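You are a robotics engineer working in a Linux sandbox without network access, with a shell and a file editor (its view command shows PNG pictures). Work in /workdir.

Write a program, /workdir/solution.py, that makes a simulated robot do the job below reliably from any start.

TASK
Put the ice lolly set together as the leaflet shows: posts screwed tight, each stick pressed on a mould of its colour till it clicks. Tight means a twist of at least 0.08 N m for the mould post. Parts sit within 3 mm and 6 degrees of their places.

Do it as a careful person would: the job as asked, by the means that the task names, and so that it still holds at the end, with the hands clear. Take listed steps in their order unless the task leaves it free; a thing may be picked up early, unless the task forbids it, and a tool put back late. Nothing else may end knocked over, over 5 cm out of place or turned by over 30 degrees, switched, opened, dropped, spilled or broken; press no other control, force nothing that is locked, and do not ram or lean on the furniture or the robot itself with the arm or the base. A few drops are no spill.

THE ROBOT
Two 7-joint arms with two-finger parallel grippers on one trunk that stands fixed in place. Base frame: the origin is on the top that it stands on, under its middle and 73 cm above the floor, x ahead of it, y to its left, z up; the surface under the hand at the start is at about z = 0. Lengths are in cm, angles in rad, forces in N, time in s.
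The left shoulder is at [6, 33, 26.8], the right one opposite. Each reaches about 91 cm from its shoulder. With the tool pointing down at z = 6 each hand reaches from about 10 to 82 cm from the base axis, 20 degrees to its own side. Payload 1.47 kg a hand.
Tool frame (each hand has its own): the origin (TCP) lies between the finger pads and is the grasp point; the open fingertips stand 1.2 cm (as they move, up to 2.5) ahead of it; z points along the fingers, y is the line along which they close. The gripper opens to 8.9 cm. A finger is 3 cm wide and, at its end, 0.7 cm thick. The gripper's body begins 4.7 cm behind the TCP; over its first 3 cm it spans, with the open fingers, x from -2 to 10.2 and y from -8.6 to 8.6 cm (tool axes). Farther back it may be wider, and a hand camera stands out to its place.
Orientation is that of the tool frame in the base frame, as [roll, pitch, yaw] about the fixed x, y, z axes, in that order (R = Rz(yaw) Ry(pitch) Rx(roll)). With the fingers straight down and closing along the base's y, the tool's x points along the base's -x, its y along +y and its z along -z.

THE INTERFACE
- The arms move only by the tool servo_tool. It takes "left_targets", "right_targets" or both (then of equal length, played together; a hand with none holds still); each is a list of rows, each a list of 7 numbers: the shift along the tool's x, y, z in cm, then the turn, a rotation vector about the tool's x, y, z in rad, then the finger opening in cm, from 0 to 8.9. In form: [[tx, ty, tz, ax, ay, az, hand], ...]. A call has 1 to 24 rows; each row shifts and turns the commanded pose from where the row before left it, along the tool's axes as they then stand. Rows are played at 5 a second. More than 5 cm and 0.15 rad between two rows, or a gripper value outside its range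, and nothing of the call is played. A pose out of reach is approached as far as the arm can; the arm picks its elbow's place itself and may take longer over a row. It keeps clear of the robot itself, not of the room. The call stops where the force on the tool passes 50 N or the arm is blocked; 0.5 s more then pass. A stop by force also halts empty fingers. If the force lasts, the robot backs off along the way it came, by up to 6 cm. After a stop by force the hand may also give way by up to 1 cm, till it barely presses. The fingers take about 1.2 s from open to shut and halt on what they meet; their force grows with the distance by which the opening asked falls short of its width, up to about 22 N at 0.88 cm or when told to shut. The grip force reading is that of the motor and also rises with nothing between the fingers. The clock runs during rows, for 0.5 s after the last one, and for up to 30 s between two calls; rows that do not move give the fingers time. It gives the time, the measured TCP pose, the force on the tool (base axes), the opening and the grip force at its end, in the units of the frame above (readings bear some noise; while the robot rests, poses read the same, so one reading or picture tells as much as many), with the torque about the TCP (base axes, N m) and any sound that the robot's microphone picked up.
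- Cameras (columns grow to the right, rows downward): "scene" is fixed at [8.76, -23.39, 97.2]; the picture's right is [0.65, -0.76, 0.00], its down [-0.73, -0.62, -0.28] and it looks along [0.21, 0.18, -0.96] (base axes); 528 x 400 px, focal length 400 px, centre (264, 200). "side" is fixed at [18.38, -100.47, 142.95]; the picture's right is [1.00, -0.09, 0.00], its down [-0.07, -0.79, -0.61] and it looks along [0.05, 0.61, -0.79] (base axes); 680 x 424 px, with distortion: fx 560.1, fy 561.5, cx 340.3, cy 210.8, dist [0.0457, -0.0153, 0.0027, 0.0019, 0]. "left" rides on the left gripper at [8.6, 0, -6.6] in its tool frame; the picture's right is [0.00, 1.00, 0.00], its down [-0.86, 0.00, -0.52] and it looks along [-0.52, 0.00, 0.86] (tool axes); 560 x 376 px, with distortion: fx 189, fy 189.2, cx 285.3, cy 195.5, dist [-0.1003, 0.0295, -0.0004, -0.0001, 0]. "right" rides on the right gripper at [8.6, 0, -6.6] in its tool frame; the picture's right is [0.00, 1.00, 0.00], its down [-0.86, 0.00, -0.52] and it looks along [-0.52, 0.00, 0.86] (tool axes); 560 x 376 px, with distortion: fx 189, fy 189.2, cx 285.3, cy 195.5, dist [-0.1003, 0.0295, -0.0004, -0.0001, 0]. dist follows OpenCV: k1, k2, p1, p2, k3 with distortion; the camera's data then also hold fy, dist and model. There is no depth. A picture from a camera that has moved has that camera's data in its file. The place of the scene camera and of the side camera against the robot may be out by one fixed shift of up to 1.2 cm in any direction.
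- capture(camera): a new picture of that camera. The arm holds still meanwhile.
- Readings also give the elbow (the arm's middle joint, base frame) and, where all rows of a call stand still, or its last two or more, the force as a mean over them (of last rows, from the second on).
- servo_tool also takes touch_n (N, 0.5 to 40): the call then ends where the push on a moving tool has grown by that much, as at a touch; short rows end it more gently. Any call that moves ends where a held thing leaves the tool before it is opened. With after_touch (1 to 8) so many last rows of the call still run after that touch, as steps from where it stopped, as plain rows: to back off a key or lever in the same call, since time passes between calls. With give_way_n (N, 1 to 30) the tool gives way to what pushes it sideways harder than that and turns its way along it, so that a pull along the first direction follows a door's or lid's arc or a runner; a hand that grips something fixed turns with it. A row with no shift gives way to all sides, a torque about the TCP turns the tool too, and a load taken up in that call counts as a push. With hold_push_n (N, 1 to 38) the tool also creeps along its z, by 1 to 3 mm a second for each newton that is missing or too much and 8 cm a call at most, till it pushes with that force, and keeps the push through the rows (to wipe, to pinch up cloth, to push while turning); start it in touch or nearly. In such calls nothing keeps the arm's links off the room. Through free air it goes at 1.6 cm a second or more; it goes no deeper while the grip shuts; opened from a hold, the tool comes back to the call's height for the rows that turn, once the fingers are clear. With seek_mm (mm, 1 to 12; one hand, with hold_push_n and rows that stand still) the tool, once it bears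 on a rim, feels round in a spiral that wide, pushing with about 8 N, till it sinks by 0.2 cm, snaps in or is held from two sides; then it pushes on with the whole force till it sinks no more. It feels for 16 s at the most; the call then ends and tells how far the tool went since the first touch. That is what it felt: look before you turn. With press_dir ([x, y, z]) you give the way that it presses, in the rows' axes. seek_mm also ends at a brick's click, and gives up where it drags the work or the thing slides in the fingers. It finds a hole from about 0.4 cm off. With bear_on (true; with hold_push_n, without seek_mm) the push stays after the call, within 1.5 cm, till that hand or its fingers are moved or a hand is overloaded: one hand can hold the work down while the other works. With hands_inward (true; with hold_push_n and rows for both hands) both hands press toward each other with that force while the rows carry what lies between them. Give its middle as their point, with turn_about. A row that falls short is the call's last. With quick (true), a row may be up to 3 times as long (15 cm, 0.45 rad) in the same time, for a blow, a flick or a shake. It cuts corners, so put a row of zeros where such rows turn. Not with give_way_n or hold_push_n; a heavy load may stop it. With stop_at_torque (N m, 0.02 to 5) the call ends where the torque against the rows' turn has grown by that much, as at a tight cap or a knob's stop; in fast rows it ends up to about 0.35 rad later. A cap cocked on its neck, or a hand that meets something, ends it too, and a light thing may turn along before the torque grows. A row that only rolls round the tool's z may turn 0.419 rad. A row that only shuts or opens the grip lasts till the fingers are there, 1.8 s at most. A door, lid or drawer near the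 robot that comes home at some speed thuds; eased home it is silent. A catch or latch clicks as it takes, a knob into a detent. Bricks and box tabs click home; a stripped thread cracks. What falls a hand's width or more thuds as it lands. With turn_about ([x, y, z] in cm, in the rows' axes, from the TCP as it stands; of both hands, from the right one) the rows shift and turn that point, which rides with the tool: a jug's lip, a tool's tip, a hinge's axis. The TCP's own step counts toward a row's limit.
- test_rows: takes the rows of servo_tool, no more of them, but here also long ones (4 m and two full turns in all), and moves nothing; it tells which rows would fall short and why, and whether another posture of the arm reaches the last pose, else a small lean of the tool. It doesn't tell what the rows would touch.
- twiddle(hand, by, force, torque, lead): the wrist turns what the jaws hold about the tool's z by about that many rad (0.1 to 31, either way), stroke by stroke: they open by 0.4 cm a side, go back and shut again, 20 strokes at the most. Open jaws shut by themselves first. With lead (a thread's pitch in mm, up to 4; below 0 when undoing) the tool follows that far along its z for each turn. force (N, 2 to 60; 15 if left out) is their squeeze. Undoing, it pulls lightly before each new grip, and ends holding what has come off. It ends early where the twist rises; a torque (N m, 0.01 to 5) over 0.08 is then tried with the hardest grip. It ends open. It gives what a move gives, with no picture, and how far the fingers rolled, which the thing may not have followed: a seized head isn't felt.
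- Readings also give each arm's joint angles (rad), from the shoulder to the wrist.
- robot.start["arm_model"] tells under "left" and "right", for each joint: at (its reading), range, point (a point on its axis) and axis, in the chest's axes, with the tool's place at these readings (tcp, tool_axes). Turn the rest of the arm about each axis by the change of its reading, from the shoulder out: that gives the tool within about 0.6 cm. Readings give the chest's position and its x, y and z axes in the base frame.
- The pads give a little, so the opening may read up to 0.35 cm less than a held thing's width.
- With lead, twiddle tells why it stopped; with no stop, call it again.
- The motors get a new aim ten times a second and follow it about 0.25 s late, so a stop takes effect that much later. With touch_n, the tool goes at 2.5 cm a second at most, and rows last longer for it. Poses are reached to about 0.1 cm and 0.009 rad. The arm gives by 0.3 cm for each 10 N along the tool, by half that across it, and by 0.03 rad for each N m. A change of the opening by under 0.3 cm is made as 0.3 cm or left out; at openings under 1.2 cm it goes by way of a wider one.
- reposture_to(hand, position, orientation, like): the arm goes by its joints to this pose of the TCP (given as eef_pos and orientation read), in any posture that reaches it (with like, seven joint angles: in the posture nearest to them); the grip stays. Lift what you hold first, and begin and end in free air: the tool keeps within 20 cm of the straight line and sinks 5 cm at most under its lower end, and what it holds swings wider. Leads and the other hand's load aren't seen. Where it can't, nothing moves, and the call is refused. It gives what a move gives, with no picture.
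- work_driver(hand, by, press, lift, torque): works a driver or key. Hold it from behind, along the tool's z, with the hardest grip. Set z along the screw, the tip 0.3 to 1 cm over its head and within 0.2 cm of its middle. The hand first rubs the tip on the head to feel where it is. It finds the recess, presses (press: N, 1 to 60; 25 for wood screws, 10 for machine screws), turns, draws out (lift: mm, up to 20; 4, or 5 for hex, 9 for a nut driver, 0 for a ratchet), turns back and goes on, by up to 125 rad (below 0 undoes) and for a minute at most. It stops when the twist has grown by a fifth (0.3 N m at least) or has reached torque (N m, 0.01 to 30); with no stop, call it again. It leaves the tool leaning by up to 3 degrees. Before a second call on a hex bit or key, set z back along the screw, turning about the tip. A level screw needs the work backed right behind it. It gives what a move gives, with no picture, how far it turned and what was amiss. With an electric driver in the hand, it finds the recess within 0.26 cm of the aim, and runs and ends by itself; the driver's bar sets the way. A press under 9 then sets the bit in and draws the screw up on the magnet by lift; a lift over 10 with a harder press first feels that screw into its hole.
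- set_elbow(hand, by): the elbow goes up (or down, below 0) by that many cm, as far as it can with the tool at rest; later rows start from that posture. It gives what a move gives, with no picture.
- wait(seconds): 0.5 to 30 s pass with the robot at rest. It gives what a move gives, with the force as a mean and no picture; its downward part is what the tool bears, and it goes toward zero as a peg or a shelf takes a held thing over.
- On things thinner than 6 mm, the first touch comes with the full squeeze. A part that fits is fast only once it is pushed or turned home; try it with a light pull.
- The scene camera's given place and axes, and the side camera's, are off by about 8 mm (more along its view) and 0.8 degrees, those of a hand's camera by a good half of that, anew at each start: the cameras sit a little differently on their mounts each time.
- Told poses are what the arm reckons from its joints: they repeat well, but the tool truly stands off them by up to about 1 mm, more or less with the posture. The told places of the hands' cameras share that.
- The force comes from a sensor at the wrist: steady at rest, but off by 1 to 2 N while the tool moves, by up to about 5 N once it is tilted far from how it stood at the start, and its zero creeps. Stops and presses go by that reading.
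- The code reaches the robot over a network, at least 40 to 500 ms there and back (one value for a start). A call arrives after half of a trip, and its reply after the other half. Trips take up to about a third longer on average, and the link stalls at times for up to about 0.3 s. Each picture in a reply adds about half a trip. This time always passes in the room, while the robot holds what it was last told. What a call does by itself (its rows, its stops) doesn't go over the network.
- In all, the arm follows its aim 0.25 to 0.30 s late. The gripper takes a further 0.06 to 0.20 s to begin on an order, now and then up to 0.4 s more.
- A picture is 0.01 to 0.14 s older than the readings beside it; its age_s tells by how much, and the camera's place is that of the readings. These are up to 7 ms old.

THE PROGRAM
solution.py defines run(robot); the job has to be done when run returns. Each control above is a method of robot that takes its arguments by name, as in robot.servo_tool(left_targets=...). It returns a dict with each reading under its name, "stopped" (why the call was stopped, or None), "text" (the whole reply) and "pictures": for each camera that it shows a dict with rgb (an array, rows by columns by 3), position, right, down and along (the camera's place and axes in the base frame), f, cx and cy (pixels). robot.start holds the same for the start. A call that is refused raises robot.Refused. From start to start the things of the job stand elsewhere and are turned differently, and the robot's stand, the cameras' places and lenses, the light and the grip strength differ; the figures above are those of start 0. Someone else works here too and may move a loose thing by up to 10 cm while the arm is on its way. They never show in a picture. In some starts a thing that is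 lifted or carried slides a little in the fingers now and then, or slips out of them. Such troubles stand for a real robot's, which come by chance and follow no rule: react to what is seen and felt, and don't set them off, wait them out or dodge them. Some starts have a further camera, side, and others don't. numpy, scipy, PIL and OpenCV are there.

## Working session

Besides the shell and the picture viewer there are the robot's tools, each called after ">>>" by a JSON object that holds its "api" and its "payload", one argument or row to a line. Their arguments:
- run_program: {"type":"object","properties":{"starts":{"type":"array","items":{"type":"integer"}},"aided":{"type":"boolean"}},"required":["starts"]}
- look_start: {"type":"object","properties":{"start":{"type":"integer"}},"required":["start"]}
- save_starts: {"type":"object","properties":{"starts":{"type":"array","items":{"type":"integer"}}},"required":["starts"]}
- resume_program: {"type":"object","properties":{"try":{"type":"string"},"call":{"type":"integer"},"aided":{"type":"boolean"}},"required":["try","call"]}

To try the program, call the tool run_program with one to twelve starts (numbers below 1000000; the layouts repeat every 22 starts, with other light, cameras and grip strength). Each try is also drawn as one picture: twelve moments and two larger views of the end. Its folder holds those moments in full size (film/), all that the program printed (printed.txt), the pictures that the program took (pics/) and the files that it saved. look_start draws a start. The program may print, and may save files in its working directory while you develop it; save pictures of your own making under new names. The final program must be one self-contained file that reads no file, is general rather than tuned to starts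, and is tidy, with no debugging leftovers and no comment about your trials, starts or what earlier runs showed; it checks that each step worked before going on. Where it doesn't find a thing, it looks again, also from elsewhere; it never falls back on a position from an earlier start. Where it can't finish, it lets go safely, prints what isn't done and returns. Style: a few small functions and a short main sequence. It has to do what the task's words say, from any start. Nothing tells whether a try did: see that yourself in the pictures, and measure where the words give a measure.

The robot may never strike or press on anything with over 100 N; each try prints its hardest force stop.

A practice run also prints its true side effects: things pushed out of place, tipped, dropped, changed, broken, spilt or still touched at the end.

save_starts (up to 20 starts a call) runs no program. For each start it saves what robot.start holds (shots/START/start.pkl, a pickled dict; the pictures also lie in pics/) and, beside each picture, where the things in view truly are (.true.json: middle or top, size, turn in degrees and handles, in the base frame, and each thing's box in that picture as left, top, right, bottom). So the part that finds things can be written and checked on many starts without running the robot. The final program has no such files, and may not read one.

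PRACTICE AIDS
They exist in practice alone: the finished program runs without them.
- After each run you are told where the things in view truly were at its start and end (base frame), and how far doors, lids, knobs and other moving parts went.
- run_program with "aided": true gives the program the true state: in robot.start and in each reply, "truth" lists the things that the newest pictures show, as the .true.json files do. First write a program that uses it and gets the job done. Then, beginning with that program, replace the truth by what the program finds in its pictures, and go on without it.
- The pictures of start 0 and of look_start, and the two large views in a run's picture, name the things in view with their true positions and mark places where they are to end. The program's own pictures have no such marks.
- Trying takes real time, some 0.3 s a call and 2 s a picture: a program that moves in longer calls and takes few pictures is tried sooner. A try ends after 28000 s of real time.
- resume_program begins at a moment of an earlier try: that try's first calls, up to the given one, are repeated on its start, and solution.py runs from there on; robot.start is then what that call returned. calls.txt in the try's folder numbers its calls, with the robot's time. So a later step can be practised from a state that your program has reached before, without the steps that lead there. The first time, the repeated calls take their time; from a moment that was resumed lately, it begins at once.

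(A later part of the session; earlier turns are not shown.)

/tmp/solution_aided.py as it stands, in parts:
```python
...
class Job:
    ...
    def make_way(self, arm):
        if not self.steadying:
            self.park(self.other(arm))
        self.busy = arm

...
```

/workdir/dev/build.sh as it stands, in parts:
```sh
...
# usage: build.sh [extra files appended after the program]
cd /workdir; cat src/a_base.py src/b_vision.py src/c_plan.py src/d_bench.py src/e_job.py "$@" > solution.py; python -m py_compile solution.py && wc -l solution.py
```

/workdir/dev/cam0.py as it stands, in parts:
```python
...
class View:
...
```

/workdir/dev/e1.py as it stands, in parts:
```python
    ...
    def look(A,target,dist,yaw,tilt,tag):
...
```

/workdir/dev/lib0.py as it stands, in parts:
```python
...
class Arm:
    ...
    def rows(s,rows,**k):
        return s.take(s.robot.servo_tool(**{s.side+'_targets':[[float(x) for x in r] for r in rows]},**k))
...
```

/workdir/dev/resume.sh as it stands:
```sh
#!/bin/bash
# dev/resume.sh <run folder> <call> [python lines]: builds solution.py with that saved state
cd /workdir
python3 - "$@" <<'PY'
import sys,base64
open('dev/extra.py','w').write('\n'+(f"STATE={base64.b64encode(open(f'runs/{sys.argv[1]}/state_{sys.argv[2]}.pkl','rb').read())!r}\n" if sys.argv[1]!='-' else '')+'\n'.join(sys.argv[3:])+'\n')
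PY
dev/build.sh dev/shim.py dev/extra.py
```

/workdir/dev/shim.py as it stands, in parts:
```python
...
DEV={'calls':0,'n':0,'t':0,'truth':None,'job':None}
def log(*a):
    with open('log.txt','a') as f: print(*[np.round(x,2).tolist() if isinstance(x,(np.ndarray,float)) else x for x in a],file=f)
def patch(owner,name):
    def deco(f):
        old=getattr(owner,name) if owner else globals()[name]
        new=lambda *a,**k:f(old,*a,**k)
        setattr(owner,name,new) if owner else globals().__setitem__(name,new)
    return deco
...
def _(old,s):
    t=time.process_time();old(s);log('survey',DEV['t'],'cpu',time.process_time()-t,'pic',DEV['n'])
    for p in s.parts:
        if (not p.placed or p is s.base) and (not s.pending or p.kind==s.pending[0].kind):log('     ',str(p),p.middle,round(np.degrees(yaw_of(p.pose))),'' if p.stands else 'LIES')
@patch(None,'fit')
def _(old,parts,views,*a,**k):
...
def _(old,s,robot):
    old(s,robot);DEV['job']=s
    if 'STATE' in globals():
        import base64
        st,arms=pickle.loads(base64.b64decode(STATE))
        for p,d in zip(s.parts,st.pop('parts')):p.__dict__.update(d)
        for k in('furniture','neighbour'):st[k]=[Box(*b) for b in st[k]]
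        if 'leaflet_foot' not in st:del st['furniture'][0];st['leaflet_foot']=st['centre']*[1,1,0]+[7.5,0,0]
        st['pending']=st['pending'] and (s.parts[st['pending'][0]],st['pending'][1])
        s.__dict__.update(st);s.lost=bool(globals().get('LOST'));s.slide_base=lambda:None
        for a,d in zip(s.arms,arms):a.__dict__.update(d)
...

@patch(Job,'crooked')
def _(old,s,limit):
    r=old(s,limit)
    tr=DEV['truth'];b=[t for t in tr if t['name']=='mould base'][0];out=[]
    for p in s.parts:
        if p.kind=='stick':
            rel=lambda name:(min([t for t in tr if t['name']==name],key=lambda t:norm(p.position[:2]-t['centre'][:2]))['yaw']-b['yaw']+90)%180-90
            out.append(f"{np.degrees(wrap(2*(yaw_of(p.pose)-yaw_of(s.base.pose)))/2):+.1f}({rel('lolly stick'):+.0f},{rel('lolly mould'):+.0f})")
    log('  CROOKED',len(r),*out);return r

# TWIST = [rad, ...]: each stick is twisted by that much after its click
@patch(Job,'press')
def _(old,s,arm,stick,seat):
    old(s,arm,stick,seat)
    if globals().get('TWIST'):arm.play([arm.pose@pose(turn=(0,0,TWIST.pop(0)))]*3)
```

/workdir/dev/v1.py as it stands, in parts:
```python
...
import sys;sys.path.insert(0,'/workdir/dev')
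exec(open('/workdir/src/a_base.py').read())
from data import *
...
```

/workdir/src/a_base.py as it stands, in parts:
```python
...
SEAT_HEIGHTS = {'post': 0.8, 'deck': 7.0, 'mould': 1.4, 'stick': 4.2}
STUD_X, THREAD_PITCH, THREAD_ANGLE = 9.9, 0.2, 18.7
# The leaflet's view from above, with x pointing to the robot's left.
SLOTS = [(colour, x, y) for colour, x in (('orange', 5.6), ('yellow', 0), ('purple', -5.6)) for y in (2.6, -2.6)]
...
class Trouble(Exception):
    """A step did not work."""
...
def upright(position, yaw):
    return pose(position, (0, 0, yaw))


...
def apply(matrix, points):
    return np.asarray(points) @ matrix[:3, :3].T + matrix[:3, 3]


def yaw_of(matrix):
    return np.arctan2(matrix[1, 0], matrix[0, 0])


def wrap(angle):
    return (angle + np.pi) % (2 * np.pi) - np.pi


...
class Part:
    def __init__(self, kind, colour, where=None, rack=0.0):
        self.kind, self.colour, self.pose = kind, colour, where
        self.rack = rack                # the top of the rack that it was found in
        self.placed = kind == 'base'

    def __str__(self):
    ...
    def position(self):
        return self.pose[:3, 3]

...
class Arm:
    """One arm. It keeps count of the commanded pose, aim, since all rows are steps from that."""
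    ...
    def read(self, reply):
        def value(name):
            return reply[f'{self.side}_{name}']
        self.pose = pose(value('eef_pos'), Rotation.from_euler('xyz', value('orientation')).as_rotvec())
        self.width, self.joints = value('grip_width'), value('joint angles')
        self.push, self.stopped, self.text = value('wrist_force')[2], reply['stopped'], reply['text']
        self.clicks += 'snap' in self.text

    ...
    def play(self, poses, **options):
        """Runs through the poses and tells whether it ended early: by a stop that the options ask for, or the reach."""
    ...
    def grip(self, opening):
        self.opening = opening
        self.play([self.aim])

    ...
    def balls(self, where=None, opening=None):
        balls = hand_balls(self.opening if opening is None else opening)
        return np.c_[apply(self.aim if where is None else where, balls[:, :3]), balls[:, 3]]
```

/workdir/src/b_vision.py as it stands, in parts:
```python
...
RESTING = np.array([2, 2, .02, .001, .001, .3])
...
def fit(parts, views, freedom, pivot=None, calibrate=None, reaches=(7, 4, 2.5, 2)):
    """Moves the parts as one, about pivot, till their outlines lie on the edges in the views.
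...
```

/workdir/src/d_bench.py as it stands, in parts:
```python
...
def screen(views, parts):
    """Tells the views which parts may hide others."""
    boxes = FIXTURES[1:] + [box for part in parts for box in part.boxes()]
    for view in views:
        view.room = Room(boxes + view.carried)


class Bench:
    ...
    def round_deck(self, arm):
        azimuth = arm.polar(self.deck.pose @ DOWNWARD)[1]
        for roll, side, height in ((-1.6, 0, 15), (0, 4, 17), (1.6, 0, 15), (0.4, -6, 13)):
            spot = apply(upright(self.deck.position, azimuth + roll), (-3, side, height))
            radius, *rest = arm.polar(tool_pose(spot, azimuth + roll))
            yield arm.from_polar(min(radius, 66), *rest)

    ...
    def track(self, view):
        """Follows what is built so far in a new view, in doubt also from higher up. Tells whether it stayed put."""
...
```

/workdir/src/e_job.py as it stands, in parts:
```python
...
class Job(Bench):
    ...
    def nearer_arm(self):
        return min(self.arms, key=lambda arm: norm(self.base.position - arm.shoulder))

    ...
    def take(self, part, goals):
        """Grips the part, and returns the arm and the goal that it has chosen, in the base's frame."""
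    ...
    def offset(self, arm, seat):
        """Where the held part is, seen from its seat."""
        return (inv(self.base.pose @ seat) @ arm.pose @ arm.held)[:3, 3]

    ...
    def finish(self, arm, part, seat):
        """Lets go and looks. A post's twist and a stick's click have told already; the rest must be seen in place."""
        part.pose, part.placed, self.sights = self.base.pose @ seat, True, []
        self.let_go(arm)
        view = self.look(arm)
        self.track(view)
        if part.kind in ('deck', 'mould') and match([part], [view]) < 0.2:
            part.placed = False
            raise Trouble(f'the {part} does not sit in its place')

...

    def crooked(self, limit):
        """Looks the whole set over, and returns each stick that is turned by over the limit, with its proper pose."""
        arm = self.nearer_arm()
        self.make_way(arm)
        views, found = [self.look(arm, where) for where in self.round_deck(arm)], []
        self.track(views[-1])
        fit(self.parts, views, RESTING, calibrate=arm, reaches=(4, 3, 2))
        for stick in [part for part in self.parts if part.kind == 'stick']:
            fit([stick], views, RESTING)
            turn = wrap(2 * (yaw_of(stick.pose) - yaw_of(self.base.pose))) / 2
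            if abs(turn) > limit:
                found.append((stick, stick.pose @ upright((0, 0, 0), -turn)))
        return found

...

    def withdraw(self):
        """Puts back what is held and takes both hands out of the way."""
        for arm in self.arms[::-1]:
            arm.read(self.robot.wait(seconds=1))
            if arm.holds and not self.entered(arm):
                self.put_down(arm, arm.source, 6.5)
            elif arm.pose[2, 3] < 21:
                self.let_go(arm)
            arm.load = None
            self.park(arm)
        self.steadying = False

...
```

View /workdir/dev/ends_077.png

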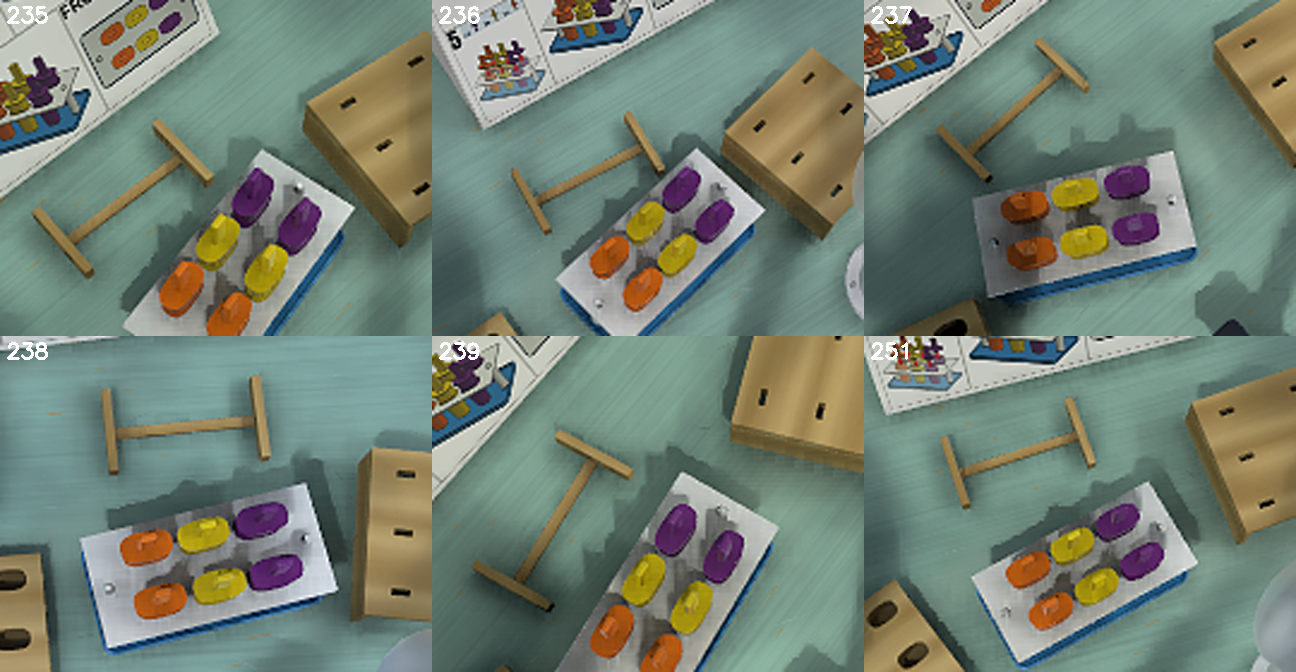

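```bash
cd /workdir && cat > dev/ends.txt <<'EOF'
221|30.4 -1.0 -80|30.4 -1.1 -80|26.8 4.0 -81 32.0 4.9 -80 32.9 -0.6 -81 27.8 -1.6 -80 28.8 -7.0 -80 33.9 -6.2 -80|28.7 8.8 32.1 -10.7|26.8 4.1 -81 32.0 5.0 -80 27.8 -1.4 -80 32.9 -0.6 -81 33.9 -6.1 -80 28.8 -7.1 -80
222|26.6 -0.9 -100|26.6 -1.0 -100|30.0 4.0 -100 24.8 4.9 -100 29.1 -1.5 -100 23.9 -0.6 -100 23.0 -6.1 -100 28.3 -6.8 -100|28.3 8.9 24.9 -10.7|24.9 5.0 -99 30.0 4.1 -100 23.9 -0.6 -100 29.1 -1.6 -100 28.3 -6.9 -99 23.0 -6.1 -99
223|25.2 -10.3 -82|25.2 -10.3 -82|26.9 -4.4 -81 21.8 -5.1 -82 27.7 -9.9 -80 22.5 -10.8 -82 28.6 -15.6 -81 23.4 -16.4 -82|23.8 -0.5 26.6 -20.1|21.8 -5.0 -82 26.9 -4.5 -81 22.5 -10.7 -82 27.7 -10.0 -80 23.4 -16.3 -82 28.6 -15.6 -82
224|27.5 -6.2 -101|27.5 -6.3 -101|26.0 -0.2 -99 31.0 -1.3 -101 30.0 -6.8 -100 24.8 -5.8 -101 23.7 -11.3 -101 28.8 -12.3 -101|29.3 3.5 25.6 -15.9|26.0 -0.2 -100 31.0 -1.2 -101 30.0 -6.7 -100 24.8 -5.7 79 28.9 -12.2 -101 23.7 -11.4 -101
225|28.1 -20.3 -88|28.0 -20.4 -88|25.3 -15.0 -88 30.5 -14.6 -88 25.3 -20.5 -88 30.7 -20.3 -88 25.7 -26.1 -88 30.9 -26.0 -88|27.7 -10.4 28.4 -30.2|30.5 -14.7 -88 25.3 -14.9 -89 25.4 -20.6 -88 30.7 -20.4 -89 25.7 -26.0 -88 30.9 -26.1 -89
226|30.3 -23.0 -85|30.2 -23.0 -85|32.3 -17.2 -86 27.1 -17.8 -85 27.5 -23.2 -85 32.8 -22.8 -87 28.2 -28.9 -85 33.3 -28.4 -84|29.3 -13.1 31.2 -32.8|32.3 -17.2 -85 27.1 -17.7 -85 27.6 -23.1 -85 32.8 -22.7 -86 28.2 -28.9 -85 33.3 -28.3 -86
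227|25.3 -20.6 -75|25.3 -20.6 -76|26.4 -14.5 -78 21.5 -15.9 -76 22.8 -21.3 -75 27.8 -20.1 -75 24.2 -26.7 -76 29.3 -25.5 -75|22.8 -11.0 27.8 -30.2|21.5 -15.9 -75 26.4 -14.6 -75 22.9 -21.4 -76 27.8 -20.2 -76 24.3 -26.8 -76 29.3 -25.5 -75
228|26.4 -32.9 -89|26.4 -32.9 -90|23.6 -27.3 -90 28.9 -27.4 -89 23.7 -32.9 -90 29.0 -32.8 -90 23.8 -38.5 -89 29.0 -38.4 -90|26.2 -23.0 26.5 -42.8|28.9 -27.3 -89 23.7 -27.2 -89 23.7 -32.8 -89 29.0 -32.9 -90 29.0 -38.5 -90 23.8 -38.6 -90
229|25.1 -12.5 -76|25.1 -12.6 -75|21.2 -7.9 -76 26.3 -6.5 -75 27.7 -12.0 -75 22.6 -13.3 -75 29.1 -17.3 -76 24.1 -18.7 -75|22.7 -2.9 27.6 -22.1|21.2 -7.8 -76 26.3 -6.5 -75 22.6 -13.3 -76 27.7 -11.9 -76 29.1 -17.2 -75 24.1 -18.7 -76
230|25.1 -34.0 -88|25.1 -34.0 -88|27.5 -28.2 -88 22.2 -28.5 -88 27.7 -33.8 -88 22.5 -34.1 -88 22.8 -39.6 -88 27.9 -39.5 -87|24.7 -24.2 25.5 -43.9|27.5 -28.1 -88 22.3 -28.4 -87 27.7 -33.7 -88 22.5 -34.0 -88 27.9 -39.4 -88 22.8 -39.6 -87
231|24.1 -1.3 -90|24.1 -1.4 -90|26.6 4.1 -89 21.5 4.1 -90 26.8 -1.5 -90 21.5 -1.5 -89 21.5 -7.1 -89 26.7 -7.1 -89|24.0 8.6 24.2 -11.2|26.6 4.2 -89 21.4 4.1 -89 26.7 -1.5 -90 21.5 -1.4 90 26.7 -7.0 -89 21.5 -7.2 -89
232|28.0 -33.0 -72|28.0 -33.0 -72|28.7 -26.8 -72 23.8 -28.5 -72 25.6 -33.9 109 30.4 -32.1 -74 32.2 -37.6 108 27.3 -39.2 110|24.9 -23.6 31.1 -42.4|23.8 -28.5 -72 28.7 -26.9 -72 30.4 -32.1 -71 25.6 -33.9 -71 32.2 -37.6 -72 27.3 -39.3 -73
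233|26.4 -23.0 -80|26.4 -23.0 -80|22.9 -18.1 -80 28.1 -17.1 -80 23.9 -23.4 -80 29.0 -22.7 -80 24.9 -28.9 -80 29.9 -28.1 -80|24.7 -13.2 28.1 -32.7|28.1 -17.0 -80 22.9 -18.0 -80 23.9 -23.5 -80 29.0 -22.8 -81 24.9 -29.0 -81 29.9 -28.2 -80
234|30.2 0.5 -89|30.2 0.4 -89|32.7 6.0 -89 27.5 6.0 -90 32.7 0.5 -89 27.7 0.3 -90 27.7 -5.3 -90 32.9 -5.3 -90|30.1 10.4 30.2 -9.4|27.6 6.1 -90 32.7 6.1 -90 27.7 0.2 -90 32.7 0.4 -90 32.9 -5.3 -90 27.7 -5.3 -90
251|25.1 -12.2 -77|25.1 -12.2 -77|21.3 -7.3 -76 26.4 -6.2 -77 27.6 -11.6 -78 22.6 -12.8 -77 29.0 -17.0 -78 24.0 -18.3 -76|22.8 -2.5 27.4 -21.8|21.3 -7.2 -77 26.4 -6.1 -77 22.6 -12.7 -77 27.6 -11.4 -77 29.0 -17.0 -78 24.0 -18.3 -76
235|27.0 -12.2 -79|27.0 -12.2 -79|28.5 -6.1 -78 23.4 -7.2 -79 29.6 -11.7 -78 24.4 -12.7 -79 25.5 -18.3 -81 30.7 -17.1 -79|25.1 -2.5 28.9 -21.9|23.4 -7.1 -79 28.5 -6.1 -78 24.4 -12.8 -79 29.6 -11.6 -80 30.7 -17.2 -79 25.5 -18.3 -81
236|23.9 -10.4 -79|23.9 -10.5 -78|20.2 -5.5 -77 25.2 -4.5 -77 26.4 -10.0 -77 21.3 -10.9 -78 27.5 -15.5 -78 22.4 -16.5 -77|21.9 -0.7 25.8 -20.1|20.2 -5.5 -79 25.2 -4.4 -79 21.3 -10.8 -78 26.4 -9.9 -76 27.5 -15.6 -79 22.4 -16.5 -78
237|25.7 2.6 -117|25.7 2.7 -117|26.1 8.9 -117 30.6 6.5 -117 28.1 1.5 -117 23.4 3.9 -117 20.9 -1.1 -117 25.5 -3.6 -117|30.2 11.5 21.2 -6.2|30.6 6.5 -117 26.2 9.0 63 28.1 1.5 -117 23.5 4.0 63 25.5 -3.6 -116 21.0 -1.0 -117
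238|24.9 -13.1 -79|24.9 -13.2 -79|21.3 -8.3 -80 26.5 -7.3 -79 27.3 -12.8 -79 22.3 -13.8 -79 28.4 -18.2 -80 23.3 -19.2 -79|23.0 -3.4 26.7 -22.9|21.3 -8.2 -79 26.4 -7.2 -79 22.3 -13.8 -80 27.3 -12.7 -79 28.4 -18.3 -80 23.3 -19.3 -80
239|25.3 -1.0 -83|25.3 -1.0 -83|27.2 4.8 -81 22.0 4.1 -83 27.9 -0.8 -83 22.8 -1.4 -83 23.4 -7.0 -83 28.5 -6.4 -85|24.1 8.9 26.6 -10.8|22.0 4.2 -83 27.2 4.9 -83 22.8 -1.3 -83 27.9 -0.7 -83 28.5 -6.3 -85 23.4 -7.0 -82
EOF
cat > dev/spread.py <<'EOF'
import sys, numpy as np
np.set_printoptions(precision=1, suppress=True, linewidth=170, floatmode='fixed')
slots = np.array([(x, y) for x in (-5.6, 0, 5.6) for y in (2.6, -2.6)]); M=[];S=[];D=[]
for line in sys.stdin:
    name, base, deck, moulds, posts, sticks = line.split('|')
    num = lambda s, n: np.array(s.split(), float).reshape(-1, n)
    b=num(base,3)[0]; p=num(posts,2); c=(b[:2]+p.sum(0))/3
    yp=np.degrees(np.arctan2(*(p[1]-p[0])[::-1])); yaw=np.radians(np.clip(yp,b[2]-.5,b[2]+.5)); R=np.array([[np.cos(yaw),-np.sin(yaw)],[np.sin(yaw),np.cos(yaw)]])
    def off(rows):
        l=(rows[:,:2]-c)@R; i=np.linalg.norm(slots[:,None]-l[None],axis=2).argmin(1); return 10*(l[i]-slots)
    m,s=off(num(moulds,3)),off(num(sticks,3)); d=10*(num(deck,3)[0,:2]-c)@R; M.append(m);S.append(s);D.append(d)
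    print(name,'deck',d,'mould max %.1f stick max %.1f stick-mould %.1f'%tuple(np.linalg.norm(v,axis=1).max() for v in (m,s,s-m)),'stick x',s[:,0],'y',s[:,1])
M,S=np.array(M),np.array(S)
for n,v in (('mould',M),('stick',S),('stick-mould',S-M)): print(n,'mean',v.mean((0,1)),'sd',v.std((0,1)).round(2).tolist(),'per slot x',v.mean(0)[:,0])
EOF
python dev/spread.py < dev/ends.txt; ls runs/068_* | head -30; ls runs/071_start170 | head
```

```text
221 deck [ 1.3 -0.2] mould max 1.9 stick max 1.7 stick-mould 2.0 stick x [-0.0 -0.1  0.7 -0.2  0.6  1.7] y [ 0.0 -0.8 -0.7 -0.4 -0.3 -0.3]
222 deck [1.0 0.2] mould max 2.5 stick max 2.6 stick-mould 1.4 stick x [0.9 0.8 2.6 1.7 0.2 1.4] y [-1.0 -0.8 -0.2 -1.1  1.0 -0.6]
223 deck [-0.0 -0.0] mould max 1.9 stick max 1.4 stick-mould 1.0 stick x [ 1.0 -1.3  0.6  0.1  1.3  0.9] y [-1.0 -0.2 -0.8 -1.3  0.2 -0.3]
224 deck [0.9 0.5] mould max 2.0 stick max 2.5 stick-mould 1.4 stick x [ 0.3 -0.2  0.2  0.1  0.3  2.1] y [-0.7  0.4 -0.2 -1.1 -0.7 -1.3]
225 deck [ 1.0 -0.7] mould max 2.1 stick max 3.0 stick-mould 1.4 stick x [0.9 1.1 1.9 2.1 3.0 0.1] y [ 0.3  0.3  0.3 -0.8  0.3  0.3]
226 deck [ 0.3 -0.7] mould max 1.8 stick max 1.4 stick-mould 1.4 stick x [ 0.5  0.5 -0.2 -1.2 -0.0  1.1] y [-0.2 -0.5 -0.5 -0.7 -0.9 -0.3]
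227 deck [0.0 0.0] mould max 1.6 stick max 2.6 stick-mould 1.4 stick x [0.7 0.9 2.4 1.7 1.5 1.5] y [-0.2  1.1 -0.8  0.8  0.4  0.7]
228 deck [0.0 0.3] mould max 1.4 stick max 1.5 stick-mould 1.4 stick x [ 0.4 -1.4  0.4 -1.4  0.4  0.6] y [ 0.2  0.2  0.3 -0.6 -0.5 -0.5]
229 deck [ 0.9 -0.6] mould max 1.9 stick max 1.7 stick-mould 1.0 stick x [ 0.7  0.7  0.5  1.5 -0.7  1.5] y [ 0.1 -0.5  0.4 -0.5  0.8  0.7]
230 deck [-0.3  0.0] mould max 1.5 stick max 2.3 stick-mould 1.4 stick x [-2.3 -1.4 -2.3 -1.4 -1.2 -1.3] y [ 0.4  0.3  0.1  0.0 -0.2  0.8]
231 deck [ 1.0 -0.0] mould max 2.4 stick max 2.8 stick-mould 1.0 stick x [1.2 1.8 2.2 0.8 1.2 2.8] y [-0.5 -0.5 -0.0 -0.0 -0.5 -0.5]
232 deck [0.0 0.0] mould max 1.1 stick max 1.7 stick-mould 1.0 stick x [ 0.3  0.1 -1.0  1.0  0.8  1.6] y [-0.2  0.2 -0.4  0.4 -0.5 -0.4]
233 deck [ 0.3 -0.1] mould max 2.0 stick max 2.8 stick-mould 1.0 stick x [0.1 1.1 2.8 1.0 1.6 0.9] y [ 1.0  0.1 -0.1  0.5 -0.5  0.9]
234 deck [1.0 0.3] mould max 2.4 stick max 3.1 stick-mould 1.4 stick x [ 0.2 -0.2  1.2  2.8  2.2  1.8] y [-0.2  0.8 -0.7  1.3  0.8  0.8]
251 deck [ 0.3 -0.1] mould max 1.5 stick max 1.7 stick-mould 2.0 stick x [ 0.0 -1.1 -1.7 -0.6  0.1  1.1] y [0.7 0.6 0.1 0.4 0.7 1.1]
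235 deck [ 0.0 -0.0] mould max 1.2 stick max 1.1 stick-mould 1.0 stick x [-1.0 -1.0 -0.9  0.9  0.2  1.0] y [ 0.4  0.5  0.7 -0.7  0.7 -0.4]
236 deck [1.0 0.1] mould max 1.5 stick max 2.2 stick-mould 1.0 stick x [-0.2  0.7  0.1 -1.1  2.1  0.9] y [-1.1 -0.3 -0.2  0.0 -0.6 -0.4]
237 deck [-0.6 -0.3] mould max 2.0 stick max 3.4 stick-mould 1.4 stick x [-0.7 -3.0 -0.8 -2.2  0.5 -2.3] y [0.2 1.6 0.5 0.2 0.5 0.6]
238 deck [0.7 0.2] mould max 2.0 stick max 1.9 stick-mould 1.4 stick x [0.6 0.9 0.3 1.8 1.3 1.7] y [ 0.1  0.2 -1.3 -0.5 -0.9 -0.9]
239 deck [ 0.3 -0.4] mould max 2.4 stick max 1.6 stick-mould 1.0 stick x [0.2 0.5 0.6 0.1 0.9 1.4] y [-0.1 -0.6 -0.2  0.4 -1.3 -0.8]
mould mean [ 0.7 -0.2] sd [0.95, 0.66] per slot x [0.6 0.7 0.6 0.7 0.8 0.8]
stick mean [ 0.5 -0.1] sd [1.19, 0.63] per slot x [ 0.2 -0.0  0.5  0.4  0.8  1.0]
stick-mould mean [-0.2  0.1] sd [0.86, 0.32] per slot x [-0.4 -0.8 -0.1 -0.3 -0.0  0.2]
runs/068_start144:
000_survey.pkl
001_survey.pkl
002_survey.pkl
003_survey.pkl
004_calibrate.pkl
005_calibrate.pkl
006_calibrate.pkl
007_calibrate.pkl
008_calibrate.pkl
009_calibrate.pkl
010_calibrate.pkl
011_calibrate.pkl
012_slide_base.pkl
013_slide_base.pkl
014_approach.pkl
015_line_up.pkl
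016_finish.pkl
017_approach.pkl
018_line_up.pkl
019_finish.pkl
020_approach.pkl
021_line_up.pkl
022_line_up.pkl
023_finish.pkl
024_approach.pkl
025_line_up.pkl
026_finish.pkl
027_approach.pkl
028_line_up.pkl
000_survey.pkl
001_survey.pkl
002_survey.pkl
003_survey.pkl
004_calibrate.pkl
005_calibrate.pkl
006_calibrate.pkl
007_calibrate.pkl
008_calibrate.pkl
009_calibrate.pkl
```

```bash
cd /workdir && cat dev/yaws2.py dev/yaws3.py; for d in runs/0[5-7]*; do n=$(ls $d/*crooked*.pkl 2>/dev/null | wc -l); [ $n -gt 0 ] && echo -n "$d:$n "; done
```

```text
import pickle,glob,sys,numpy as np
for d in sorted(sum((glob.glob(f'runs/{a}_*') for a in sys.argv[1:]),[])):
    fs=sorted(glob.glob(d+'/*_finish.pkl'))
    if len(fs)<15:continue
    r=pickle.load(open(fs[-1],'rb'));tr=r['truth']
    b=[t for t in tr if t['name']=='mould base']
    if not b:continue
    b=b[0];c,s=np.cos(np.radians(b['yaw'])),np.sin(np.radians(b['yaw']))
    out=[]
    for t in tr:
        if t['name']=='lolly mould':
            v=np.array(t['centre'])-b['centre'];x,y=c*v[0]+s*v[1],-s*v[0]+c*v[1]
            if abs(x)<8 and abs(y)<4: out.append((round(x/5.6),round(y/2.6),(t['yaw']-b['yaw']+90)%180-90,np.hypot(x-5.6*round(x/5.6),y-2.6*round(y/2.6))))
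    out.sort()
    print(d[5:],int(d.split('start')[1])%22,' '.join(f'{o[2]:+.0f}' for o in out),' max off %.2f'%max(o[3] for o in out))
import pickle,glob,sys,numpy as np
for d in sorted(sum((glob.glob(f'runs/{a}_*') for a in sys.argv[1:]),[])):
    fs=sorted(f for f in glob.glob(d+'/*.pkl') if 'state' not in f)
    prev={};sticks=set()
    plans=[l.strip() for l in open(d+'/log.txt') if l.startswith('  plan') and 'stick' in l]
    for f in fs:
        r=pickle.load(open(f,'rb'));tr=r['truth'] or []
        b=[t for t in tr if t['name']=='mould deck' and abs(t['centre'][2]-7.2)<.2]
        if not b:continue
        b=b[0];c,s=np.cos(np.radians(b['yaw'])),np.sin(np.radians(b['yaw']))
        if s<0:c,s=-c,-s
        def slot(p):
            v=np.array(p)[:2]-b['centre'][:2];x,y=c*v[0]+s*v[1],-s*v[0]+c*v[1]
            if abs(x)<8 and abs(y)<4:return (round(x/5.6),round(y/2.6))
        for t in tr:
            k=slot(t['centre'])
            if t['name']=='lolly mould' and k and t['centre'][2]<5.8:
                e=(t['yaw']-b['yaw']+90)%180-90
                if abs(e-prev.get(k,0))>=2 and abs(e)>=2 or abs(e)>=3>abs(prev.get(k,0)):
                    print(d[5:],int(d.split('start')[1])%22,f.split('/')[-1],k,prev.get(k),'->',e,'hand',r['side'],slot(r['tool'][:3,3]),'n sticks',sum(p[3] for p in r['parts'] if p[0]=='stick'))
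                prev[k]=e
runs/066_start121:4 runs/067_start121:8 runs/068_start144:8 runs/068_start148:8 runs/068_start152:8 runs/068_start156:8 runs/068_start165:8 runs/069_start156:4 
```

```bash
cd /workdir && cat > dev/offs.py <<'EOF'
import sys,glob,pickle,numpy as np
sys.path.insert(0,'/workdir'); from solution import *
np.set_printoptions(precision=1, suppress=True, linewidth=170, floatmode='fixed', sign=' ')
class A:
    load=None; opening=3; balls=Arm.balls
E=[]
for d in sorted(sum((glob.glob(f'runs/{a}_*') for a in sys.argv[1:]),[])):
    fs=sorted(glob.glob(d+'/*crooked.pkl'))
    for k in range(0,len(fs)-3,4):
        rs=[pickle.load(open(f,'rb')) for f in fs[k:k+4]]; r=rs[-1]
        arm=A(); arm.mount,arm.white=r['mount'],r['white']
        parts=[Part(a,b,c,e) for a,b,c,_,e in r['parts']]; base=parts[0]; deck=parts[1]
        views=[View(arm,q['pic'],arm.balls(q['tool'],min(q['width'],8.9))[:-2]) for q in rs]; screen(views,parts)
        fit(parts,views[-1:],RESTING,reaches=(12,7,4,2.5,2))
        fit(parts,views,RESTING,calibrate=arm,reaches=(4,3,2))
        old=base.pose
        qb=fit([base],views,RESTING,reaches=(3,2)); qd=fit([deck],views,RESTING,reaches=(3,2))
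        tr={}
        for q in rs:
            for t in q['truth']: tr[(t['name'],*t['centre'])]=t
        tr=list(tr.values()); b=[t for t in tr if t['name']=='mould base'][0]
        ps=np.array([t['centre'][:2] for t in tr if t['name']=='mould post']); c=(np.array(b['centre'][:2])+ps.sum(0))/3 if len(ps)==2 else np.array(b['centre'][:2])
        yaw=np.radians(b['yaw']); 
        if len(ps)==2:
            v=ps[0]-ps[1]; yaw+=np.clip(wrap(2*(np.arctan2(v[1],v[0])-yaw))/2,-.0087,.0087)
        yaw=yaw_of(base.pose)+wrap(2*(yaw-yaw_of(base.pose)))/2; T=upright((*c,0),yaw)
        rows=[]
        for s in parts:
            if s.kind!='stick':continue
            fit([s],views,RESTING)
            t=min([t for t in tr if t['name']=='lolly stick'],key=lambda t:norm(s.position[:2]-t['centre'][:2]))
            l=apply(inv(T),t['centre'])[:2]; slot=min((np.array(q[1:]) for q in SLOTS),key=lambda q:norm(q-l))
            rows.append(10*np.r_[l-slot,apply(inv(old),s.position)[:2]-slot,apply(inv(base.pose),s.position)[:2]-slot,t['tilt']/10])
        rows=np.array(rows);E.append(rows)
        print(d[5:],r['side'],'base-old',10*(inv(old)@base.pose)[:2,3],'q %.2f'%qb,'deck-base',10*(inv(base.pose)@deck.pose)[:2,3],'tilt',rows[:,6])
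        print('   x true',rows[:,0],'joint',rows[:,2],'own',rows[:,4]);print('   y true',rows[:,1],'joint',rows[:,3],'own',rows[:,5])
E=np.vstack(E)
print('true sd',E[:,:2].std(0).round(2).tolist(),'joint err',(E[:,2:4]-E[:,:2]).mean(0),(E[:,2:4]-E[:,:2]).std(0).round(2).tolist(),'own err',(E[:,4:6]-E[:,:2]).mean(0),(E[:,4:6]-E[:,:2]).std(0).round(2).tolist())
EOF
python dev/offs.py 066 067 068 069
```

```text
066_start121 left base-old [ 1.7 -0.5] q 0.43 deck-base [-1.7  0.5] tilt [ 0.0  1.0  0.0  0.0  0.0  0.0]
   x true [-1.7 -0.1 -2.2 -0.8 -1.8 -1.2] joint [-0.5  0.3 -1.2  0.9 -0.3 -0.0] own [-2.2 -1.4 -2.8 -0.8 -2.1 -1.7]
   y true [ 0.9  0.8  0.4 -0.6  1.0  0.9] joint [ 0.3  0.6  0.0 -1.4 -0.2  0.1] own [ 1.0  1.2  0.5 -0.9  0.2  0.5]
067_start121 left base-old [ 1.9 -0.4] q 0.48 deck-base [-1.9  0.4] tilt [ 0.0  0.0  0.0  0.0  0.0  0.0]
   x true [-1.6 -0.2 -1.3  0.3 -1.8 -1.3] joint [-0.3 -0.2 -0.7  0.9 -1.3 -0.2] own [-2.4 -2.0 -2.6 -1.1 -3.3 -2.0]
   y true [ 1.3  0.2  1.0  0.0 -0.1  0.9] joint [ 0.1  0.3  0.4 -0.9 -0.6  0.7] own [ 0.7  0.9  0.8 -0.5 -0.4  0.9]
067_start121 left base-old [ 1.5  0.2] q 0.47 deck-base [-1.5 -0.1] tilt [ 0.0  0.0  0.0  0.0  0.0  0.0]
   x true [-1.3 -1.5 -1.6 -0.5 -0.5 -1.7] joint [-1.0 -0.6 -0.8  0.4 -0.3 -0.4] own [-2.5 -2.1 -2.4 -1.1 -1.8 -1.9]
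   y true [ 0.7 -0.3  0.0 -0.9  0.5 -0.6] joint [ 0.5 -0.2  0.4 -1.1 -0.4 -0.6] own [ 0.3 -0.4  0.2 -1.3 -0.6 -0.7]
068_start144 right base-old [ 0.8 -1.8] q 0.84 deck-base [-0.9  1.8] tilt [ 0.0  0.0  0.0  0.0  0.0  0.0]
   x true [ 1.0  0.8  0.3  0.1  1.0 -0.5] joint [ 1.5  0.7  0.7 -0.2  1.6  0.3] own [ 0.6 -0.1 -0.2 -0.9  0.7 -0.5]
   y true [ 1.3  0.6  1.0  0.3  1.3 -0.1] joint [ 0.3 -0.8 -0.2 -0.3  0.6 -0.3] own [ 2.0  0.9  1.6  1.5  2.5  1.5]
068_start144 right base-old [-0.4 -0.6] q 0.82 deck-base [ 0.4  0.6] tilt [ 0.0  0.0  0.0  0.0  0.0  0.0]
   x true [ 2.8  0.4  3.0 -0.8  2.4  0.4] joint [ 1.7 -0.2  2.6 -1.4  1.8  0.6] own [ 2.0  0.3  2.9 -1.0  2.1  1.1]
   y true [ 0.4 -1.5  0.2 -0.0  0.4 -0.6] joint [ 0.6 -1.8  0.0  0.1  0.7 -0.3] own [ 1.0 -1.4  0.6  0.8  1.5  0.5]
068_start148 left base-old [-0.1 -0.1] q 0.43 deck-base [ 0.1  0.2] tilt [ 0.0  0.0  0.0  0.0  0.0  0.0]
   x true [-0.0  0.1 -1.2 -0.1 -0.5 -1.4] joint [-0.9 -0.4 -0.2  0.7  0.6 -0.8] own [-0.7 -0.5 -0.3  0.9  0.8 -0.8]
   y true [-1.2  0.1 -0.4  0.2 -1.4 -0.0] joint [-0.4 -0.0 -0.9  0.5 -0.6 -0.4] own [-0.1  0.3 -0.9  0.6 -0.8 -0.7]
068_start148 left base-old [-0.5 -0.1] q 0.42 deck-base [ 0.5  0.2] tilt [ 0.0  0.0  0.0  0.0  0.0  0.0]
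   x true [-0.0  0.1  0.8 -0.1 -0.5 -1.4] joint [-0.5 -0.4  1.2  0.7  0.6 -0.8] own [ 0.1 -0.0  1.6  1.3  1.2 -0.4]
   y true [-1.2  0.1 -0.6  0.2 -1.4 -0.0] joint [-0.5 -0.1 -1.7  0.6 -0.9 -0.5] own [-0.0  0.3 -1.5  0.8 -1.0 -0.6]
068_start152 right base-old [ 0.9  1.1] q 0.78 deck-base [-0.9 -1.0] tilt [ 0.0  0.0  0.0  0.0  0.0  0.0]
   x true [ 0.9  0.8 -1.8  0.1  0.0 -0.3] joint [ 1.1  0.4 -1.4  0.2 -0.4  0.3] own [ 0.1 -0.4 -2.2 -0.7 -1.1 -0.7]
   y true [-0.3 -1.3 -1.1 -1.0 -0.9 -0.8] joint [ 0.3 -0.9 -0.5  0.1 -0.4  0.2] own [-1.0 -2.2 -1.5 -1.0 -1.2 -0.6]
068_start152 right base-old [ 1.5  0.1] q 0.77 deck-base [-1.5 -0.1] tilt [ 0.0  0.0  0.0  0.0  0.0  0.0]
   x true [ 0.4 -0.9  0.1 -1.3 -0.7 -0.8] joint [ 0.9  0.0  0.7 -0.3  0.1  0.7] own [-0.8 -1.3 -0.6 -2.0 -1.2 -1.0]
   y true [-0.5  1.2  1.6  1.2  0.6  0.7] joint [-0.1  0.1  0.3  0.8 -0.8 -0.1] own [-0.6 -0.4  0.2  0.7 -0.5  0.3]
068_start156 left base-old [-0.4  0.9] q 0.11 deck-base [ 0.4 -0.9] tilt [ 0.0  0.0  0.0  0.0  0.0  0.0]
   x true [ 0.5  0.6  0.5 -0.5 -0.5  0.4] joint [ 0.4  0.3  0.2 -0.7  0.0  1.2] own [ 0.8  0.7  0.6 -0.3  0.4  1.6]
   y true [-0.1  0.9 -1.0 -1.0  0.1 -0.9] joint [ 0.3  0.7 -0.6 -0.7  0.0 -0.1] own [-0.6 -0.2 -1.5 -1.6 -0.9 -1.0]
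068_start156 left base-old [-0.4  0.3] q 0.09 deck-base [ 0.4 -0.3] tilt [ 0.0  0.0  0.0  0.0  0.0  0.0]
   x true [ 0.4  0.7  0.3 -1.4 -0.4  0.3] joint [ 0.4  0.1 -0.0 -0.8  0.1  1.1] own [ 1.0  0.3  0.6 -0.6  0.3  1.7]
   y true [ 1.2  0.2 -0.4 -0.3  0.1 -0.9] joint [ 1.1 -0.0 -0.5 -0.9 -0.1 -0.2] own [ 1.3  0.2 -0.8 -1.2 -0.9 -0.9]
068_start165 left base-old [ 0.5  0.5] q 0.20 deck-base [-0.5 -0.4] tilt [ 0.0  0.0  0.0  0.0  0.0  0.0]
   x true [-0.9 -1.5 -0.2  0.4 -1.1 -1.3] joint [-0.4 -1.1 -0.2  0.8 -0.7 -0.4] own [-0.9 -1.6 -0.7  0.3 -1.3 -0.8]
   y true [-0.3 -0.5 -0.6 -0.4 -1.4 -0.1] joint [ 0.1  0.2 -0.4 -0.1 -1.2  0.5] own [-0.3 -0.2 -0.8 -0.6 -1.7  0.0]
068_start165 left base-old [ 2.0  0.1] q 0.27 deck-base [-2.0 -0.0] tilt [ 0.0  0.0  0.0  0.0  0.0  0.0]
   x true [-0.9 -0.3 -0.2  0.4 -1.1 -0.3] joint [-0.5 -0.5  0.1  0.6 -0.8  0.3] own [-2.4 -2.6 -2.0 -1.3 -2.8 -1.7]
   y true [-0.3  0.3 -0.6 -0.4 -1.4 -0.2] joint [ 0.1  0.3 -0.5 -0.4 -1.3 -0.2] own [ 0.1  0.3 -0.5 -0.5 -1.4 -0.3]
069_start156 left base-old [ 0.3  0.0] q 0.22 deck-base [-0.2 -0.0] tilt [ 0.0  0.0  0.0  0.0  0.0  0.0]
   x true [-1.6 -0.3 -0.6 -3.4 -1.4  0.4] joint [-1.1  0.6  0.4 -1.9 -0.3  1.1] own [-1.5  0.4  0.1 -2.1 -0.5  0.8]
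   y true [ 0.3 -0.7  0.7 -0.2  0.1  1.1] joint [-0.0 -1.1  0.2 -0.9 -0.5  0.7] own [-0.2 -1.3  0.2 -0.9 -0.3  0.9]
true sd [1.04, 0.77] joint err [ 0.4 -0.1] [0.6, 0.6] own err [-0.2 -0.1] [0.87, 0.63]
```

```bash
cd /workdir && cp -r src old/src_077 && python - <<'EOF'
p='src/e_job.py'; s=open(p).read()
i=s.index('    def crooked(self, limit):'); j=s.index('    def withdraw(self):')
s=s[:i]+'''    def crooked(self, share):
        """Looks the whole set over, and returns the sticks that are off their seats by over this share of the leeway."""
        arm, sticks = self.nearer_arm(), [part for part in self.parts if part.kind == 'stick']
        self.make_way(arm)
        views = [self.look(arm, where) for where in self.round_deck(arm)]
        self.track(views[-1])
        fit(self.parts, views, RESTING, calibrate=arm, reaches=(4, 3, 2))
        for stick in sticks:
            fit([stick], views, RESTING)
        errors = [inv(self.base.pose @ stick.seat) @ stick.pose for stick in sticks]
        return [stick for stick, error in zip(sticks, errors)
                if norm(error[:2, 3]) > share * MAY_SHIFT or abs(yaw_of(error)) > share * MAY_TURN]

    def straighten(self):
        """A click shakes the other moulds; any that has turned or slid in its slot is set right by its stick."""
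        self.withdraw()
        for share in (0.5, 0.65, 0.8, 1):
            if not (crooked := self.crooked(share)):
                return
            for stick in crooked:
                arm, seat = self.take(stick, [self.base.pose @ stick.seat])
                for _ in range(3):
                    arm.play([self.base.pose @ seat @ inv(arm.pose @ arm.held) @ arm.aim] * 2)
                arm.load = None
                arm.grip(arm.width + 0.5)
                self.finish(arm, stick, seat)
        raise Trouble('a mould stays askew in its slot')

'''+s[j:]
a="        part.pose, part.placed, self.sights = self.base.pose @ seat, True, []\n"
assert a in s; s=s.replace(a,"        part.pose, part.seat, part.placed, self.sights = self.base.pose @ seat, seat, True, []\n")
open(p,'w').write(s)
p='src/a_base.py'; s=open(p).read()
a="        self.placed = kind == 'base'\n"
assert a in s; s=s.replace(a,a+"        self.seat = None                # where it was put, in the base's frame\n")
a="STUD_X, THREAD_PITCH, THREAD_ANGLE = 9.9, 0.2, 18.7\n"
assert a in s; s=s.replace(a,a+"MAY_SHIFT, MAY_TURN = 0.3, np.radians(6)        # how far a part may sit off its place\n")
open(p,'w').write(s)

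p='dev/shim.py'; s=open(p).read()
i=s.index("@patch(Job,'crooked')"); j=s.index('# TWIST =')
s=s[:i]+'''@patch(Job,'crooked')
def _(old,s,share):
    force=globals().get('FORCE',0)>DEV.get('looks',0);DEV['looks']=DEV.get('looks',0)+1
    r=old(s,0 if force else share)
    tr=DEV['truth'];out=[]
    if not tr:return r
    b=[t for t in tr if t['name']=='mould base'][0]
    ps=np.array([t['centre'][:2] for t in tr if t['name']=='mould post']);c=(np.array(b['centre'][:2])+ps.sum(0))/3 if len(ps)==2 else np.array(b['centre'][:2])
    yaw=np.radians(b['yaw'])
    if len(ps)==2:v=ps[0]-ps[1];yaw+=np.clip(wrap(2*(np.arctan2(v[1],v[0])-yaw))/2,-.0087,.0087)
    T=upright((*c,0),yaw_of(s.base.pose)+wrap(2*(yaw-yaw_of(s.base.pose)))/2)
    for p in s.parts:
        if p.kind=='stick':
            near=lambda name:min([t for t in tr if t['name']==name],key=lambda t:norm(p.position[:2]-t['centre'][:2]))
            rel=lambda name:(near(name)['yaw']-b['yaw']+90)%180-90
            e=10*(apply(inv(s.base.pose),p.position)-p.seat[:3,3]);t=10*(apply(inv(T),near('lolly stick')['centre'])-p.seat[:3,3])
            out.append(f"\\n     {'*' if p in r else ' '} seen {e[0]:+.1f} {e[1]:+.1f} {np.degrees(wrap(2*(yaw_of(p.pose)-yaw_of(s.base.pose)))/2):+.1f}  true {t[0]:+.1f} {t[1]:+.1f} {rel('lolly stick'):+.0f},{rel('lolly mould'):+.0f}")
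    log('  CROOKED',len(r),*out);return r
@patch(Arm,'play')
def _(old,s,poses,**k):
    r=old(s,poses,**k)
    if traceback.extract_stack()[-3].name=='straighten':log('   nudge',s.side,10*DEV['job'].offset(s,DEV['seat']),10*(s.pose-s.aim)[:3,3],s.push)
    return r

'''+s[j:]
a="        s.__dict__.update(st);"
s=s.replace(a,"        for p in s.parts:\n            if p.placed and p.seat is None:p.seat=inv(s.base.pose)@p.pose\n"+a)
open(p,'w').write(s)
EOF
dev/resume.sh - - "FORCE=1"
```

```text
1489 solution.py
```

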